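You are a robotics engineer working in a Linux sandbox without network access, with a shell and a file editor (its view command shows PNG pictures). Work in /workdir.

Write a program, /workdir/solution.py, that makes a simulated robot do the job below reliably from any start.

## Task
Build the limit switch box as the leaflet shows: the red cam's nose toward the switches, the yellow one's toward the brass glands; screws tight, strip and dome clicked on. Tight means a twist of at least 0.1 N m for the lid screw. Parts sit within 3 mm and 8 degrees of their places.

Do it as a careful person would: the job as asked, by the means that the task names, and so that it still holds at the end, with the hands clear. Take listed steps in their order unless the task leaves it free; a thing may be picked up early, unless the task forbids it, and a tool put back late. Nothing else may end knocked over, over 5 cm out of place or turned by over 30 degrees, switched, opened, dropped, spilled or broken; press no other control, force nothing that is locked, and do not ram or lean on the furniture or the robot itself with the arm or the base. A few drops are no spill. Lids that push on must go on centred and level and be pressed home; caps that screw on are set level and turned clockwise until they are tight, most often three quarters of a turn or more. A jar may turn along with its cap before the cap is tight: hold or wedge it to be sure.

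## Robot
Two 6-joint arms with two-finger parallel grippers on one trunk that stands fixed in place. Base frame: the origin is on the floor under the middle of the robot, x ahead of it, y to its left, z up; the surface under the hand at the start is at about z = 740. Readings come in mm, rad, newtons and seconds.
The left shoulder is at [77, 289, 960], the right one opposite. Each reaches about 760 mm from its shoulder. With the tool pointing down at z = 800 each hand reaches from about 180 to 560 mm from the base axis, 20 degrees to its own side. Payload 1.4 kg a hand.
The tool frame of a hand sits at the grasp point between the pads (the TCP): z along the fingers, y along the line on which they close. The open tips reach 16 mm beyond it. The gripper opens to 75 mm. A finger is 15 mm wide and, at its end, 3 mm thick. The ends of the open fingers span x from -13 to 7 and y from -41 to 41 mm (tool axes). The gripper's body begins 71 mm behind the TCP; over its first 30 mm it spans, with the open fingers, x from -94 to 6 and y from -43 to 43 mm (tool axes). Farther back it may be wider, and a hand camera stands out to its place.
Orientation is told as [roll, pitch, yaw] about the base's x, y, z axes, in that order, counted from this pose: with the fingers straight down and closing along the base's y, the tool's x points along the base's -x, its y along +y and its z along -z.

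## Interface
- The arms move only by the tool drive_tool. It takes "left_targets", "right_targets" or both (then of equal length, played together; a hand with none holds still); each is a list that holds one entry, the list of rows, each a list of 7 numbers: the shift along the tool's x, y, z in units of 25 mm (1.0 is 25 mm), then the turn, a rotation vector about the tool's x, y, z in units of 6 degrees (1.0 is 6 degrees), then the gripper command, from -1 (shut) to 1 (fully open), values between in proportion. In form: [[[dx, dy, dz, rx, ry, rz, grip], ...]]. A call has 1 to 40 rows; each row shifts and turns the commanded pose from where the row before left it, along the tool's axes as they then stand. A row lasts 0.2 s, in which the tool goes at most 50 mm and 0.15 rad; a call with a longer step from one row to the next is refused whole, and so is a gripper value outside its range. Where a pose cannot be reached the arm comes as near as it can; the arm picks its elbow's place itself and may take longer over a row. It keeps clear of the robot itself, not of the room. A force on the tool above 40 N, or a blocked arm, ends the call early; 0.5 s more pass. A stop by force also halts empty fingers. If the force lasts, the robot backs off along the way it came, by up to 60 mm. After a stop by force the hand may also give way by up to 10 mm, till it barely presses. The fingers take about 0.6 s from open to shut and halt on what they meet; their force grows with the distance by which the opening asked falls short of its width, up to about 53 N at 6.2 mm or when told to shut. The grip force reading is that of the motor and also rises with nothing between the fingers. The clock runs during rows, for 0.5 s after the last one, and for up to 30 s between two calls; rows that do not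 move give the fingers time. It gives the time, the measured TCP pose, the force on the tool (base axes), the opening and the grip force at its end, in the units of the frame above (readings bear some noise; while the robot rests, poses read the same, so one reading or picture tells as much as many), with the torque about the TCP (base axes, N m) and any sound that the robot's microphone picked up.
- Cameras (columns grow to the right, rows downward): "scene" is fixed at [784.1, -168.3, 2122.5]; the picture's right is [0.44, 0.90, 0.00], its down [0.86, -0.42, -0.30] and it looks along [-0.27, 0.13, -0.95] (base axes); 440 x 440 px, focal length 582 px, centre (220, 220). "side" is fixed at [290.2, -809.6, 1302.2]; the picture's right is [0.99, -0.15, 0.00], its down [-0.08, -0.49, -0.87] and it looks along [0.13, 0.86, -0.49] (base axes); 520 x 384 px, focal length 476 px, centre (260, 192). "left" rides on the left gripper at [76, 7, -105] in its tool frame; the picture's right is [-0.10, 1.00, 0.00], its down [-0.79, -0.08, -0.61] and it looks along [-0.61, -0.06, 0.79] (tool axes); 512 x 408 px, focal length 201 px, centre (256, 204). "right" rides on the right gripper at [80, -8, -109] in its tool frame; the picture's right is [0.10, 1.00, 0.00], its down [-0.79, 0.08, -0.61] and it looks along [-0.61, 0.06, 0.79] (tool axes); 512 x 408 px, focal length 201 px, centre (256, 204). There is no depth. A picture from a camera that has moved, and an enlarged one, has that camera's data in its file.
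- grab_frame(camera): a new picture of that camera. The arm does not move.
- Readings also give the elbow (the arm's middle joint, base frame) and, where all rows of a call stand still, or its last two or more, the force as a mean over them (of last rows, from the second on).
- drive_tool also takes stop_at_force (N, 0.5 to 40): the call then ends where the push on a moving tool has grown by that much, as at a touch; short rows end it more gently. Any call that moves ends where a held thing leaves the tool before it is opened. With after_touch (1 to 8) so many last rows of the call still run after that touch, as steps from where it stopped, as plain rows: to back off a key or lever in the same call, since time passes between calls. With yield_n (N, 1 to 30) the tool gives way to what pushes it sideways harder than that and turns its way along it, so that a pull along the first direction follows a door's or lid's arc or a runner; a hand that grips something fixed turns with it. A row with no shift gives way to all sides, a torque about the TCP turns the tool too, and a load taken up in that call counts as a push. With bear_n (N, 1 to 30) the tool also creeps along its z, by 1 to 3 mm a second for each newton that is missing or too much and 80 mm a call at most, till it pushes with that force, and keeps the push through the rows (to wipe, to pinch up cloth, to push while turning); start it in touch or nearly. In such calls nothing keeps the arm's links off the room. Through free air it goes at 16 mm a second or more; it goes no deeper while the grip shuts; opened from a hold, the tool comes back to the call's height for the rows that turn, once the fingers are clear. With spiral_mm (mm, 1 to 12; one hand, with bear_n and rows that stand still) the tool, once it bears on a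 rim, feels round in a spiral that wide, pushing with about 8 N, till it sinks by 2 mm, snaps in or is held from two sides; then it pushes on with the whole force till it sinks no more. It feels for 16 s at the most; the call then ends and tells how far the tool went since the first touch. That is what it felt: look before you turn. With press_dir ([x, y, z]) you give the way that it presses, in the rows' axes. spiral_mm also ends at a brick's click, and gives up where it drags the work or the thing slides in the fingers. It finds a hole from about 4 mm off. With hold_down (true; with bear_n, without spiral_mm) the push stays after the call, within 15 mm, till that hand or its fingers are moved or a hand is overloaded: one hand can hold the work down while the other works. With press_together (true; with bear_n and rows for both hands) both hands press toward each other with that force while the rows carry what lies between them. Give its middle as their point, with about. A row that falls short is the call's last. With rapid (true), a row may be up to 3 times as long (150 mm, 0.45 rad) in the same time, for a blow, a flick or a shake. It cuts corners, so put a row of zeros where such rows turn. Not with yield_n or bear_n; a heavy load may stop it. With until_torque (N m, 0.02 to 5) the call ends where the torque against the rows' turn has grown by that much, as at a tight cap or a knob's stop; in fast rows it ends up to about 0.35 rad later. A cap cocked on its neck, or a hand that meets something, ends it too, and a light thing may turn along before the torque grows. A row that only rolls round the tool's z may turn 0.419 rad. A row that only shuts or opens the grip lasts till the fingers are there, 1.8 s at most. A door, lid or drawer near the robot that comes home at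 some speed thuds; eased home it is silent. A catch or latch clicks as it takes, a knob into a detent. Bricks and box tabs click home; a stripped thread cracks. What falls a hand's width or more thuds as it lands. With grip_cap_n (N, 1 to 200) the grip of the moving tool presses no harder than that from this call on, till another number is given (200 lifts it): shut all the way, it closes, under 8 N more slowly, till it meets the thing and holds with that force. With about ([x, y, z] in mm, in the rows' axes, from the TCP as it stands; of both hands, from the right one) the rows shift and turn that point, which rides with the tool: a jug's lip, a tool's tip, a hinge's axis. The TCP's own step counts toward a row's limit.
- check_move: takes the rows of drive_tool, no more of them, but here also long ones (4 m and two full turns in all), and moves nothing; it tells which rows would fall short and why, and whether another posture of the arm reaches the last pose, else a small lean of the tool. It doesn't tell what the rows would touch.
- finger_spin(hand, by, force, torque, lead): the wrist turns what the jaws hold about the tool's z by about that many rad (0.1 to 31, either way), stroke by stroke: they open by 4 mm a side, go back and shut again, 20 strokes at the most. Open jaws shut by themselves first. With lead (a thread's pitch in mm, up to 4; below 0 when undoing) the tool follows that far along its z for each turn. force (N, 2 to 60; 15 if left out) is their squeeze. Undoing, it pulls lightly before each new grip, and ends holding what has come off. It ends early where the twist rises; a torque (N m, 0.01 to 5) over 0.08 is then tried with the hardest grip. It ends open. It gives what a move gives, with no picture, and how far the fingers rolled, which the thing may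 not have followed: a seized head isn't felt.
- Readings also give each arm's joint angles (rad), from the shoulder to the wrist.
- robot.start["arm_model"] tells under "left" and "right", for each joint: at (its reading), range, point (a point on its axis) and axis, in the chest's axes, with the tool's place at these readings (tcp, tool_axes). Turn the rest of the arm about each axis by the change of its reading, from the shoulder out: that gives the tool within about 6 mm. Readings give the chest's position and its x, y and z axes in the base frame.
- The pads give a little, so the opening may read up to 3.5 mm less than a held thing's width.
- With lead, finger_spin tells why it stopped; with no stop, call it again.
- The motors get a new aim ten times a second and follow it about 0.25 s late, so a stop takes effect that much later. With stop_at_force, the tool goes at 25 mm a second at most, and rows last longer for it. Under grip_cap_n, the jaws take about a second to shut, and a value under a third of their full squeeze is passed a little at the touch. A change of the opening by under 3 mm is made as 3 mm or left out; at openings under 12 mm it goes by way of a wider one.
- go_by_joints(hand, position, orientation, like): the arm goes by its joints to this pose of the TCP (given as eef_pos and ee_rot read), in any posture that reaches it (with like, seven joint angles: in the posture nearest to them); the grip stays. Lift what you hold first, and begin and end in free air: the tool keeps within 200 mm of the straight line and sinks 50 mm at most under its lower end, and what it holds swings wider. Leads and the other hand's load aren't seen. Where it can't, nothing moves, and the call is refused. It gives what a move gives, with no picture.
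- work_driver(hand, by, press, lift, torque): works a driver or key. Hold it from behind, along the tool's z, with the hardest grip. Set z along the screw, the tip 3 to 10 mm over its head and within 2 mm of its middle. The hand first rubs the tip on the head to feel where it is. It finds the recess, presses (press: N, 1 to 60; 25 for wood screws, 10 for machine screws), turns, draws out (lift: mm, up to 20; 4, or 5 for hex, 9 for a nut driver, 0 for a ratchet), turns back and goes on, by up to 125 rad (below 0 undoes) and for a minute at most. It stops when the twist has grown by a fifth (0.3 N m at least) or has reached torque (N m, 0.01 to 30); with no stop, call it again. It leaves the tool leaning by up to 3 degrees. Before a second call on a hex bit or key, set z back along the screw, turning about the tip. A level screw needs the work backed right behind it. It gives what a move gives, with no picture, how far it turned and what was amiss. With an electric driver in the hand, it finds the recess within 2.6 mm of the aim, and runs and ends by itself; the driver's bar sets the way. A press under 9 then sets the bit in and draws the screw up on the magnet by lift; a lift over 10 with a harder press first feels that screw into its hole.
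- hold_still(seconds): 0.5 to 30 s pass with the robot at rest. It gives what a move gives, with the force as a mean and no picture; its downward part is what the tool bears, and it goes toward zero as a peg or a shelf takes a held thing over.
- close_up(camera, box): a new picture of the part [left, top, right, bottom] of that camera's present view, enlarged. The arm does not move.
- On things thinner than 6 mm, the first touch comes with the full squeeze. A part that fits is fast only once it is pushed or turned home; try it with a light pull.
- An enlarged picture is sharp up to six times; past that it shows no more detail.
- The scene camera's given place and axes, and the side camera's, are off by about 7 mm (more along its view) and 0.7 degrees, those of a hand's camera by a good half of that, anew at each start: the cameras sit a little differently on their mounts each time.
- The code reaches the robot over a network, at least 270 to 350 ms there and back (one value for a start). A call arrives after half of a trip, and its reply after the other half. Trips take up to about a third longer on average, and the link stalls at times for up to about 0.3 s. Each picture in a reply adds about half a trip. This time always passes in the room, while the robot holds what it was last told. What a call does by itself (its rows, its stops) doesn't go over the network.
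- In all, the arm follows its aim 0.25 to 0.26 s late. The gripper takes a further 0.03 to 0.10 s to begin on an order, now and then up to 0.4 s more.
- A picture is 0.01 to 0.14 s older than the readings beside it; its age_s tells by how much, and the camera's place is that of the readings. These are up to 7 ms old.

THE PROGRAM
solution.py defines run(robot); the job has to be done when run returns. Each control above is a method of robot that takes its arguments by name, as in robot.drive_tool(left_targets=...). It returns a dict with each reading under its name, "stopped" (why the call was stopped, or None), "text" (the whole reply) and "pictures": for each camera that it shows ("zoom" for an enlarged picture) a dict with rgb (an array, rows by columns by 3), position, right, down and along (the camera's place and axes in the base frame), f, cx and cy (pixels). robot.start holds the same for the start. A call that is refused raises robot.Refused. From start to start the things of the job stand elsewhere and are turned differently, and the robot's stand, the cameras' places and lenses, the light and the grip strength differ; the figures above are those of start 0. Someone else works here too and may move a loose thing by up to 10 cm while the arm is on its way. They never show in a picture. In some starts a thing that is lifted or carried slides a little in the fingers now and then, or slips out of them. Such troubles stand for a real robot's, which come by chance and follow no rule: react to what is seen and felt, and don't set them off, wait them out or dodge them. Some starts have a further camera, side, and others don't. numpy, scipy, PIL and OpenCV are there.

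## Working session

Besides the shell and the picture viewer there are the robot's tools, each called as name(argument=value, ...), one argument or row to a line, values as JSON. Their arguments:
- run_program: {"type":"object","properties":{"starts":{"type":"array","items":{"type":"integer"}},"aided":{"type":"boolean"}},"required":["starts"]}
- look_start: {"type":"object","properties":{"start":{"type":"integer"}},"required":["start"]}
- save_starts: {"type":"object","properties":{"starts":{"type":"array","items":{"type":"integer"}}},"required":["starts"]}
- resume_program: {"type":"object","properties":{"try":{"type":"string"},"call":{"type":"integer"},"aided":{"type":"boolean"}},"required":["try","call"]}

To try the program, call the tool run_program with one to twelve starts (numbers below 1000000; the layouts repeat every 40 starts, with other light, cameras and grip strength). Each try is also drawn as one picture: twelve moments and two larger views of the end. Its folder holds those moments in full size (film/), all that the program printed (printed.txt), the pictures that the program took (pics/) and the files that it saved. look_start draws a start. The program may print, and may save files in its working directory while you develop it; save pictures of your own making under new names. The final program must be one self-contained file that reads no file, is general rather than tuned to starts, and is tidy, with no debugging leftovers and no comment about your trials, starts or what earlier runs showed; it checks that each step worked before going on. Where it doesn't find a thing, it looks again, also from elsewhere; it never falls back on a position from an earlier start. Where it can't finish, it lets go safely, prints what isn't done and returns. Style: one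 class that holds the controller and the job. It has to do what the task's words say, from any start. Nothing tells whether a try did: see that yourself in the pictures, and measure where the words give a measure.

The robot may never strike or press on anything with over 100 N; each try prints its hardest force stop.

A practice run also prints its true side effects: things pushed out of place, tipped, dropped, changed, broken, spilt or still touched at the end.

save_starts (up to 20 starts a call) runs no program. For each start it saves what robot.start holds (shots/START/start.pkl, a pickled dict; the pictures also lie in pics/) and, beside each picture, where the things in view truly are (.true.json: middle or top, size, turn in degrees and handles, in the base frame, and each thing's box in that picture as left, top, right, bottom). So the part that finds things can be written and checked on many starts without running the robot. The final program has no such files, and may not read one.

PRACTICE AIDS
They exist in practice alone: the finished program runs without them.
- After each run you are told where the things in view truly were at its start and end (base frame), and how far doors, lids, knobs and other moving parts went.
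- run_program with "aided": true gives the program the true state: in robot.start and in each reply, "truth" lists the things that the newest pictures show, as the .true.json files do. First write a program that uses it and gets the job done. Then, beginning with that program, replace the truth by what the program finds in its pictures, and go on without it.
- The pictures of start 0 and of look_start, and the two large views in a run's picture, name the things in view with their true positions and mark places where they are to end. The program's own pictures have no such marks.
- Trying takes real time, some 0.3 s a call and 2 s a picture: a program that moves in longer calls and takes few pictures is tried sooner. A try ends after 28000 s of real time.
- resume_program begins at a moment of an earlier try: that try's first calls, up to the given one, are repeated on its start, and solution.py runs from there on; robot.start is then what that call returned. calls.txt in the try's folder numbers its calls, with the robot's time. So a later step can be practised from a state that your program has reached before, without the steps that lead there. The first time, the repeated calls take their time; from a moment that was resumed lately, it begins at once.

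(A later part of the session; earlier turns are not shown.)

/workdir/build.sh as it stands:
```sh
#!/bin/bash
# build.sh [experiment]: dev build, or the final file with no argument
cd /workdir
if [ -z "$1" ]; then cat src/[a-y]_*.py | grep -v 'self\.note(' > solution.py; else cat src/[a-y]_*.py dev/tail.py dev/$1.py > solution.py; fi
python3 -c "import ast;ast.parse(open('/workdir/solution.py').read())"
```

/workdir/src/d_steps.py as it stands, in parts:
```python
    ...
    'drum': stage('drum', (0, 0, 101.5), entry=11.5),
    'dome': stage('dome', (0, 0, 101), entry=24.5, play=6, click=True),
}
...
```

```bash
cd /workdir; sed -i "s/entry=24.5, play=6, click=True/entry=24.5, play=3.6, click=True/" src/d_steps.py; cat src/f_robot.py src/k_screw.py
```

```text
class Assembler:
    """Builds the limit switch box with both arms, guided by the cameras on the hands."""

    def __init__(self, robot):
        self.robot, self.now = robot, robot.start
        chest, pictures = np.array(robot.start['chest position']), robot.start['pictures']
        self.arms = {hand: arm_geometry(robot.start['arm_model'][hand], chest) for hand in HANDS}
        self.lens = {hand: make_view(pictures[hand], camera_pose(pictures[hand])) for hand in HANDS}
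        self.tints = {hand: table_tint(self.lens[hand]) for hand in HANDS}
        self.stated_mount = {hand: inverse(self.read(hand)) @ self.lens[hand]['camera'] for hand in HANDS}
        self.mount = dict(self.stated_mount)    # each camera's pose in the frame of its fingers
        self.aim = {hand: self.joints(hand) for hand in HANDS}  # where the joints are meant to be
        self.lead = dict.fromkeys(HANDS, np.zeros(6))           # how far beyond that the motors were told to go
        self.trim = dict.fromkeys(HANDS, np.zeros(6))           # the part of it that makes up for friction
        self.opening = dict.fromkeys(HANDS, WIDE)
        self.things = {}                        # by name: kind, pose X, and whether it is part of the box yet
        self.load = None                        # what is carried: its hand, name, pose G in the hand and more
        self.unseen = ANYTHING                  # room that may hold things not yet found
        self.edge = None                        # of the table
        self.sightings = []                     # of the base, to learn the arms' errors from
        self.stations = {hand: [PARKED] for hand in HANDS}      # the postures of these sightings
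        self.parked = set()
        self.berth = GUARD                      # what the robot's own guard has been found to keep between the arms
        self.tried = set()                      # parts that a hand has gone for
        self.mishaps = []                       # hands, and the poses at which they ran into trouble
        self.sound = None                       # the last one heard
        self.dice = np.random.default_rng(0)

    # ------------------------------------------------------------ moving

    def read(self, hand):
        """The tool's pose as the motors read it."""
        roll, pitch, yaw = np.degrees(self.now[f'{hand}_ee_rot'])
        return pose(rot_z(yaw) @ rot_y(pitch) @ rot_x(roll) @ DOWN, self.now[f'{hand}_eef_pos'])

    def joints(self, hand):
        return backward(self.arms[hand], self.read(hand))[0]

    def tool(self, hand):
        """Where the tool truly is."""
        return true_pose(self.arms[hand], self.read(hand))

    def width(self, hand):
        return self.now[f'{hand}_grip_width']

    def held(self, hand):
        return self.load if self.load and self.load['hand'] == hand else None

    def listen(self, reply):
        self.sound = [self.sound, *re.findall('snap|pop|click', reply['text'].partition('heard:')[2])][-1]
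        return reply

    def drive(self, hand, q, press=0.0, **options):
        """Drives through rows of motor angles, bearing the load and pressing down by so many N."""
        arm, load = self.arms[hand], self.held(hand)
        leads = self.trim[hand] + ((KINDS[load['kind']]['weight'] if load else 0) - press) * wind_up(arm, q)
        ramp = np.linspace(self.lead[hand], leads[0], int(np.abs(leads[0] - self.lead[hand]).max() / 0.015 + 1.7))
        path = forward(arm, np.vstack([self.aim[hand] + ramp, q + leads]))[0]
        rows = [np.round([*(step[:3, 3] / 25), *(np.degrees(rotvec(step)) / 6), self.opening[hand] / 37.5 - 1], 5).tolist()
                for step in inverse(path[:-1]) @ path[1:]]
        self.parked.discard(hand)
        for first in range(0, len(rows), 40):
            self.now = self.listen(self.robot.drive_tool(**{f'{hand}_targets': [rows[first:first + 40]]}, **options))
            cut_short = self.now['stopped'] or 'out of reach' in self.now['text']
            if cut_short:
                break
        self.aim[hand] = self.joints(hand) if cut_short else q[-1]
        self.lead[hand] = leads[-1] * (not self.now['stopped'])
        if 'meet the other arm' in self.now['text']:
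            self.berth += max(self.arms_apart(hand, self.aim[hand][None])[0], 5)
        emptied = 'left the tool' in self.now['text']
        if load:
            self.things[load['name']]['X'] = self.tool(hand) @ load['G']
            self.move_box(self.things['base']['X'])
            if emptied or self.width(hand) < 0.4 * load['width']:
                self.load = None
                raise RuntimeError(f"the {load['name']} slipped out of the fingers")
        if cut_short and not (emptied and np.abs(self.aim[hand] - q[-1]).max() < 0.04):
            raise RuntimeError(f'the {hand} arm was stopped on its way')

    def glide(self, hand, goal, pace=10.0, sway=0.0, calm=0):
        """Moves the aim in a straight line, by pace mm a row and circling by sway mm.

        In calm rows more the circling dies away, which leaves each joint in the middle of its play.
        """
        arm = self.arms[hand]
        here = true_pose(arm, forward(arm, self.aim[hand])[0])
        step = gap(here, goal)
        count = int(size(step, 200) / pace) + 1
        path = np.array([nudged(here, step * min((k + 1) / count, 1)) for k in range(count + calm + 1)])
        self.drive(hand, motor_joints(arm, shifted(path, circling(np.r_[np.full(count, sway), 2 * 0.85 ** np.arange(calm), 0])))[0])

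    def reach(self, hand, goal, within=1.5, pace=10.0):
        """Glides through free air, and comes to rest at the goal."""
        for _ in range(3):
            self.glide(hand, goal, pace, calm=9)
            miss = size(gap(self.tool(hand), goal), 40)
            trim = self.trim[hand] + 0.8 * (self.aim[hand] - self.joints(hand))
            self.trim[hand] = trim / max(np.abs(trim).max() / 0.06, 1)
            if miss < within:
                return
        self.note('miss', gap(self.tool(hand), goal) * [1, 1, 1, 57, 57, 57], self.aim[hand], self.aim[hand] - self.joints(hand), self.now[f'{hand}_ft_force'])
        if miss > within + 3:
            raise RuntimeError(f'the {hand} hand did not get where it should')

    def set_grip(self, hand, opening, **options):
        self.opening[hand] = min(opening, WIDE)
        self.stand_still(hand, 2, **options)
        if self.now['stopped']:
            self.stand_still(hand, 3)

    def stand_still(self, hand, count, **options):
        self.drive(hand, np.tile(self.aim[hand], (count, 1)), **options)

    def press(self, hand, force):
        """Pushes straight down with this force, from where the tool stands."""
        q = self.joints(hand)
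        self.aim[hand], self.lead[hand], self.trim[hand] = q, self.lead[hand] + self.aim[hand] - q, np.zeros(6)
        self.stand_still(hand, 3, press=force)

    def rub(self, hand, middle, radius):
        """Presses lightly, and spirals out from this pose of the tool and back."""
        path = shifted(np.tile(middle, (20, 1, 1)), circling(np.interp(range(20), [0, 3, 8, 18, 19], [1, 1, radius, 0.8, 0])))
        self.drive(hand, motor_joints(self.arms[hand], path)[0], press=2.0)

    def obstacles(self, but=()):
        if self.load:
            but = [*but, *(self.fitted() if self.load['name'] == 'base' else [self.load['name']])]
        return [(thing['X'], KINDS[thing['kind']]['blocks']) for name, thing in self.things.items() if name not in but]

    def arm_balls(self, hand, q, own):
        """Balls round hand and arm at these motor angles: as they truly lie, and as the robot's own guard takes them to lie."""
        X, links = link_balls(self.arms[hand], np.array([q + joint_errors(self.arms[hand], q), q]))
        return np.concatenate([carried(X, own), links], -2)

    def with_load(self, hand, balls):
        load = self.held(hand)
        return np.vstack([carried(load['G'], filling(KINDS[load['kind']]['blocks'])), balls]) if load else balls

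    def room(self, hand, q, own=None, but=()):
        """The arm's clearance at rows of motor angles.

        With own, the hand's balls for work among the things, only what has been seen counts.
        """
        if len(q) > BATCH:
            return np.concatenate([self.room(hand, half, own, but) for half in np.array_split(q, 2)])
        fixed = TRUNK
        if own is None:
            own, fixed = self.with_load(hand, hand_balls(self.width(hand))), np.vstack([TRUNK, self.unseen])
        true, guarded = self.arm_balls(hand, q, own)
        body = true[:, len(own) - len(GRIPPER):len(own) - 3]
        return np.min([clearance(true[:, :-1], [(np.eye(4), fixed), *self.obstacles(but)]),
                       clearance(guarded[:, :-1], [(np.eye(4), GUARDED)], 0), between(body, true[:, -7:]) + 25], 0)

    def arms_apart(self, hand, q):
        """The clearance between an arm at rows of motor angles and the other arm as it stands."""
        other = HANDS[hand == 'left']
        balls = [self.arm_balls(arm, angles, self.with_load(arm, rough_hand(self.width(arm))))
                 for arm, angles in ((hand, q), (other, self.joints(other)[None]))]
        return between(*balls).min(0) - self.berth

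    def route(self, hand, goal):
        """Motor angles that lead clear of everything to the goal, close together; or None."""
        arm, ends = self.arms[hand], np.array([self.aim[hand], goal])
        places = forward(arm, ends)[0][:, :3, 3]
        needs = [(measure, measure(hand, ends)) for measure in (self.room, self.arms_apart)]

        def length(step):
            return np.linalg.norm(step * [500, 500, 400, 250, 200, 130], axis=-1)

        def line(a, b, pitch):
            return np.linspace(a, b, int(length(b - a) / pitch) + 2)

        def spare(q):
            away = np.linalg.norm(forward(arm, q)[0][:, None, :3, 3] - places, axis=-1)
            return np.min([measure(hand, q) - np.minimum((rooms - 2 + 0.2 * away).min(1), MARGIN) for measure, rooms in needs], 0)

        raised = np.array([motor_joints(arm, shifted(true_pose(arm, forward(arm, end)[0]), lift * UP))[0]
                           for lift in (30, 70, 120, 180) for end in ends])
        back = np.vstack([ends + lean * np.array([0, -1, 0.2, 0.8, 0, 0]) for lean in (0.15, 0.35, 0.6)])
        folded = np.array([(turn, lean, 1.5 - 0.5 * lean, 1.2 - 0.5 * lean, 0, end[5] / 2) for end in ends
                           for turn in np.linspace(*ends[:, 0], 3) for lean in (0, -0.3)])
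        for strays in (0, 40, 150, 250):
            lifted = np.vstack([raised, back, folded[:strays]])
            share = self.dice.uniform(0, 1, (strays, 1))
            a, b = lifted[self.dice.integers(len(lifted), size=(2, strays))]
            nodes = np.vstack([lifted, a + share * (b - a) + self.dice.normal(0, 0.2, (strays, 6))])
            nodes = np.clip(nodes, arm['limits'][:, 0] + 0.06, arm['limits'][:, 1] - 0.06)
            nodes = nodes[(nodes[:, 2] > arm['bend'] + 0.35) & (spare(nodes) > 0)]
            way = shortest_way(np.vstack([ends, nodes]), length, lambda a, b: spare(line(a, b, 14)).min() > 0)
            if way is not None:
                return np.vstack([line(a, b, 7)[:-1] for a, b in zip(way, way[1:])] + [goal])
        return None

    def travel(self, hand, goal):
        """Goes to these motor angles, the slower the nearer to things. Tells whether there was a way."""
        self.park(HANDS[hand == 'left'])
        return self.follow(hand, self.route(hand, goal))

    def go_to(self, hand, goal, alone=True):
        """Goes to this pose of the tool. Unless it is to work alone, the other arm stays where it is."""
        q, slack = motor_joints(self.arms[hand], goal)
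        if slack < -0.03 or not (self.travel(hand, q) if alone else self.follow(hand, self.route(hand, q))):
            self.mishaps.append((hand, goal))
            raise RuntimeError(f'the {hand} arm found no way')

    def follow(self, hand, way):
        if way is None:
            return False
        X = forward(self.arms[hand], way)[0]
        steps = np.array([gap(a, b) for a, b in zip(X, X[1:])])
        pace = np.clip(self.room(hand, way[1:]), 10, 28 if self.held(hand) else 36)
        rows = np.cumsum(np.r_[0, np.maximum(np.linalg.norm(steps[:, :3], axis=1),
                                             np.linalg.norm(steps[:, 3:], axis=1) * 280) / pace + 1e-6])
        marks = np.linspace(0, rows[-1], int(rows[-1]) + 2)[1:]
        self.trim[hand] = np.zeros(6)
        self.drive(hand, np.array([np.interp(marks, rows, angles) for angles in way.T]).T)
        return True

    def park(self, hand):
        """Takes an idle arm out to its own side."""
        if hand not in self.parked:
            goal = PARKED * [1 if hand == 'left' else -1, 1, 1, 1, 1, 1]
            if not self.follow(hand, self.route(hand, goal)):
                raise RuntimeError(f'no way to park the {hand} arm')
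            self.parked.add(hand)
            self.berth = GUARD

    # ------------------------------------------------------------ driving the screws

    def see_driver(self):
        self.things['driver']['X'] = self.things['stand']['X'] @ IN_STAND
        if not self.inspect('driver'):
            raise RuntimeError('the driver is not in its stand')

    def plan_driver(self):
        """The grip for the driver. The nearer the hand is to its axis, the better the camera sees the screw."""
        X, best = self.things['driver']['X'], dict(cost=np.inf)
        for tilt, hand, twin in itertools.product(range(30, 66, 5), HANDS, KINDS['driver']['twins']):
            tool = X @ twin @ driver_hold(tilt)
            cost = ((tilt - 30) / 14) ** 2 + self.trouble(hand, np.array([tool, shifted(tool, 50 * UP)]), WIDE, (0, 45), ['driver']).max()
            if cost < best['cost'] and np.isfinite(self.trouble(hand, drawn_back(tool, HOVER, 'driver')[None], WIDE, [0], ['driver'])[0]):
                cost += max(self.plan_driving(hand, driver_hold(tilt), name)[0] for name in SCREWS)
                if cost < best['cost']:
                    best = dict(cost=cost, hand=hand, tool=driver_hold(tilt), width=42, twin=twin)
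        if np.isinf(best['cost']):
            raise RuntimeError('no grip takes the driver to the screws')
        return best

    def plan_driving(self, hand, hold, name):
        """A cost, the driver's seat in a screw, and the pose in which the other hand can hold the lid down."""
        box, helper = self.things['base']['X'], HANDS[hand == 'left']
        recess = apply(STEPS[name]['seat'], RECESS * UP)
        seats = pose(axis_turns(2, np.radians(np.arange(0, 360, 10))), recess)
        tools = box @ seats @ hold
        toward_box = unit((seats @ hold)[:, :2, 2]) @ unit(-recess[:2])
        costs = self.trouble(hand, tools, 42, (-8, 55), ['driver'], 14) + 3 * np.maximum(0.2 - toward_box, 0) ** 2
        rests = np.array([pose(rot_z(turn) @ rot_y(tilt) @ DOWN, (x, y, LID_TOP + 6 * np.sin(np.radians(abs(tilt))))) @ pose(at=-16 * UP)
                          for x in (-45, 45) for y in (-22, 0, 22) for tilt in range(-45, 46, 15) for turn in range(0, 360, 20)])
        rest_costs = (self.trouble(helper, box @ rests, 16, (8, 45), (), HOLD_DOWN + 4)
                      + 1.4 - np.linalg.norm(rests[:, :2, 3] - recess[:2], axis=1) / 100)
        order = np.argsort(rest_costs + self.dice.uniform(0, 3, len(rests)))[:min(np.isfinite(rest_costs).sum(), 360)]

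        def swept(arm, X, rise, press, own):
            """Balls round the arm above X, at X, and at the aim with which it presses there."""
            high, low = motor_joints(self.arms[arm], np.array([shifted(X, rise * UP), X]))[0]
            true, guarded = self.arm_balls(arm, np.stack([high, low, low - press * wind_up(self.arms[arm], low)], 1), own)
            return np.array([true[:, [0, 1, 1]], guarded]).reshape(2, len(X), 3 * len(own) + 30, 4)

        own = np.vstack([carried(inverse(hold), filling(KINDS['driver']['blocks'][:2])), rough_hand(42)])
        best = np.inf, None, None
        while len(order) and np.isinf(best[0]):
            index, order = np.split(order, [90])
            others = swept(helper, box @ rests[index], 45, HOLD_DOWN, rough_hand(16))
            for k in np.flatnonzero(np.isfinite(costs)):
                room = between(others, swept(hand, tools[k:k + 1], 55, 14, own)).min(0)
                total = np.where(room > 15, costs[k] + rest_costs[index] + 4 * np.maximum(1 - room / 60, 0) ** 2, np.inf)
                if total.min() < best[0]:
                    best = total.min(), seats[k], rests[index[total.argmin()]]
        return best

    def hold_down(self, hand, rest):
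        """Presses on the lid with the fingertips, since the driver would turn the loose box along."""
        self.set_grip(hand, 16)
        self.go_to(hand, self.things['base']['X'] @ shifted(rest, 45 * UP), alone=False)
        if not self.watch_box(hand, 12):
            raise RuntimeError('the box is not where it was')
        rest = self.things['base']['X'] @ rest
        self.reach(hand, shifted(rest, 8 * UP), 3)
        self.glide(hand, shifted(rest, -6 * UP), 2)
        self.press(hand, HOLD_DOWN)
        self.note('HOLD', gap(rest, self.tool(hand)) * [1, 1, 1, 57, 57, 57], self.now[f'{hand}_ft_force'])
        if np.abs(self.tool(hand) - rest)[:3, 3].max() > 13:
            raise RuntimeError(f'the {hand} hand slid off the lid')

    def tighten(self, name):
        """Drives a screw in till the clutch clicks. The driver runs as long as it is pressed."""
        if not self.load:
            if 'driver' in self.tried:
                self.see_driver()
            self.tried.add('driver')
            self.pick('driver', self.plan_driver())
            self.things['stand']['X'] = self.load['home'] @ inverse(IN_STAND)
        hand, helper = self.load['hand'], HANDS[self.load['hand'] == 'left']
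        cost, seat, rest = self.plan_driving(hand, inverse(self.load['G']), name)
        self.note('DRIVING', name, cost, angle(self.load['G'][:3, 2], -UP))
        if np.isinf(cost):
            raise RuntimeError(f'the driver does not reach the {name}')
        self.go_to(hand, self.over(seat, 55))
        self.hold_down(helper, rest)
        self.watch_load()
        self.reach(hand, self.over(seat, 20), 3)
        self.offset(seat, 8)
        aside = np.zeros(3)
        for _ in range(3):
            self.line_up(seat, 8)
            self.glide(hand, self.over(shifted(seat, aside), -6), 0.7, 1.5)
            off = self.offset(seat)[:2]
            if np.hypot(*off) < 3.5:
                break
            aside[:2] -= unit(off)
            self.glide(hand, shifted(self.tool(hand), 14 * UP), 3)
        else:
            raise RuntimeError(f'the driver missed the head of the {name}')
        self.sound = None
        self.press(hand, 12)
        for force in np.linspace(12.5, 21, 18):
            self.note('running', (inverse(self.things['base']['X']) @ self.things['driver']['X'])[:3, 3] - seat[:3, 3], self.now[f'{hand}_ft_force'], self.now[f'{hand}_wrist_torque'])
            if self.sound == 'click':
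                break
            self.stand_still(hand, 1, press=force)
        clicked = self.sound == 'click'
        self.press(hand, 0.5)
        self.glide(hand, self.over(seat, 8), 2, 1.5)
        self.glide(hand, self.over(seat, 55))
        self.back_off(helper)
        if not (clicked and self.confirm(hand, name, shifted(STEPS[name]['seat'], -THREAD * UP))):
            raise RuntimeError(f'the {name} did not come tight')

    def stow_driver(self):
        if self.load:
            hand, self.load['host'] = self.load['hand'], 'stand'
            self.watch_load()
            self.insert(IN_STAND, STOWING)
            self.let_go(HOVER)
            self.watch(hand, 'driver', 8)
        else:
            self.see_driver()
```

```bash
cd /workdir/dev; export OMP_NUM_THREADS=1 OPENBLAS_NUM_THREADS=1; (timeout 560 python3 t_dry.py 15 17 13 > /tmp/dryA.txt 2>&1 &) ; timeout 560 python3 t_dry.py 55 57 33 9 > /tmp/dryB.txt 2>&1; sleep 20; cat /tmp/dryA.txt /tmp/dryB.txt; cat full.py tail.py
```

```text
15 cells21 [16.2>2.0 320,180 ] The box is built. vant [72, 0] calls 497 1348s cpu 70s
17 cells21 [9.4>3.7 350,-50 first screw] [9.1>0.7 380,-30 ] The box is built. vant [66, 0] calls 429 1167s cpu 75s
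13 cells21 [26.2>0.9 370,-50 ] The box is built. vant [62, 0] calls 385 1074s cpu 39s
55 cells21 [16.2>2.0 320,180 ] The box is built. vant [74, 0] calls 518 1408s cpu 52s
57 cells21 [13.7>3.6 350,-80 ] The box is built. vant [62, 0] calls 388 1090s cpu 104s
33 cells21 [40.5>1.1 390,-10 ] The box is built. vant [62, 0] calls 386 1107s cpu 32s
9 cells21 [34.6>4.4 420,140 drum] [34.6>0.7 390,150 ] The box is built. vant [66, 0] calls 431 1216s cpu 36s

_persist, _drive = Assembler.persist, Assembler.drive


def persist(self, action, *args):
    try:
        return _persist(self, action, *args)
    except (RuntimeError, LookupError) as e:
        self.note('FAILED', args, e)
        if action.__name__ not in ('fit', 'tighten'): raise
        _persist(self, self.recover)


def drive(self, *a, **k):
    if self.robot.t > 3600: raise SystemError('time cap')
    return _drive(self, *a, **k)


Assembler.persist, Assembler.drive = persist, drive
_print = print
def print(*a, **k):
    if k or not a[0].startswith('Mishap'): _print(*a, **k)


def run(robot):
    a = Assembler(Spy(robot))
    try:
        a.build()
    except Exception:
        a.note(traceback.format_exc()); print('CRASHED')


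# ================================================================ DEV
import pickle, time, os, traceback
np.set_printoptions(precision=2, suppress=True, linewidth=200)
NAMES = {'switch box base': 'base', 'micro switch': 'switch', 'switch spacer': 'spacer', 'terminal strip': 'strip', 'switch box lid': 'lid',
         'lid screw': 'screw', 'beacon drum': 'drum', 'clear dome': 'dome', 'electric cross screwdriver': 'driver', 'red cam': 'red cam',
         'yellow cam': 'yellow cam', 'leaflet': 'leaflet'}
LOG = open('log.txt', 'a')


class Spy:
    def __init__(s, robot):
        s.r, s.start, s.n, s.Refused, s.truth, s.t = robot, robot.start, 0, robot.Refused, {}, 0
        s.keep(robot.start)

    def keep(s, reply):
        if reply.get('truth'):
            s.truth = reply['truth']

    def __getattr__(s, name):
        def call(**k):
            r = getattr(s.r, name)(**k)
            s.n += 1
            s.keep(r)
            s.t = r.get('time', s.t)
            if name != 'close_up':
                opts = {a: b for a, b in k.items() if not a.endswith('_targets')}
                odd = [l for l in r['text'].split('\n') if not l.startswith(('time', 'left_', 'right_', 'chest', 'truth')) and 'joints allow' not in l and 'stops so far' not in l]
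                if r.get('stopped') or opts or any(odd):
                    print(f'   [{s.n}]', name, opts, r.get('stopped'), ' | '.join(odd)[:300], file=LOG, flush=True)
            return r
        return call


def note(self, *a):
    if a[0] == 'DONE': save_state(self, a[1].replace('fit the ', '').replace(' ', '_')); return
    print(f'[{self.robot.n} {self.robot.t:.0f}s cpu{time.process_time():.0f}]', *[round(float(x), 2) if isinstance(x, (float, np.floating)) else x for x in a], file=LOG, flush=True)


Assembler.note = note
_look = Assembler.look


def look(self, hand, point, radius):
    view = _look(self, hand, point, radius)
    view['n'] = self.robot.n
    os.makedirs('views', exist_ok=True)
    keep = {k: v for k, v in view.items() if k not in ('image', 'blurred', 'rgb')}
    keep.update(jpg=cv2.imencode('.png', view['rgb'], [cv2.IMWRITE_PNG_COMPRESSION, 1])[1], things=self.things, load=self.load, point=point, radius=radius,
                tag=getattr(self, 'tag', ''), truth=self.robot.truth,
                state={k: v for k, v in self.__dict__.items() if k not in ('robot', 'now', 'lens', 'sightings')})
    pickle.dump(keep, open(f'views/{self.robot.n:04d}.pkl', 'wb'))
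    return view


Assembler.look = look


def save_state(self, label):
    state = {k: v for k, v in self.__dict__.items() if k not in ('robot', 'now')}
    pickle.dump((state, self.robot.n), open(f'state_{label}.pkl', 'wb'))
    self.note('STATE', label)


def truth_things(robot):
    out = {}
    for t in robot.start['truth']:
        if t['name'] in NAMES:
            out.setdefault(NAMES[t['name']], []).append(t)
    return out


def restore(robot, path, view=None):
    a = Assembler.__new__(Assembler); a.__dict__.update(pickle.load(open(path, 'rb'))[0]); a.robot, a.now = robot, robot.start
    if not hasattr(a, 'aim'): a.aim = {h: a.read(h) for h in HANDS}
    a.mishaps = []
    if not hasattr(a, 'tried'): a.tried = set()
    if not hasattr(a, 'pull'): a.pull = dict.fromkeys(HANDS, 0)
    if 'stand' not in a.things:
        X = a.things['driver']['X']; a.things['stand'] = dict(kind='stand', X=X, firm=firmness(5, 3)); a.things['driver'] = dict(kind='driver', X=X @ IN_STAND, firm=firmness(5, 3))
    a.things['base'].setdefault('firm', firmness(2, 1))
    if view: a.__dict__.update(pickle.load(open(view, 'rb'))['state'])
    if not hasattr(a, 'lead'): a.aim = {h: a.joints(h) for h in HANDS}; a.lead = dict.fromkeys(HANDS, np.zeros(6)); a.trim = dict(a.lead)
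    return a
```

```bash
cd /workdir; mkdir -p bak/043; cp src/* bak/043/; ./build.sh full; df -h /workdir | tail -1; du -sh runs
```

```text
/dev/vda        252G   15G   67G  19% /
14G	runs
```

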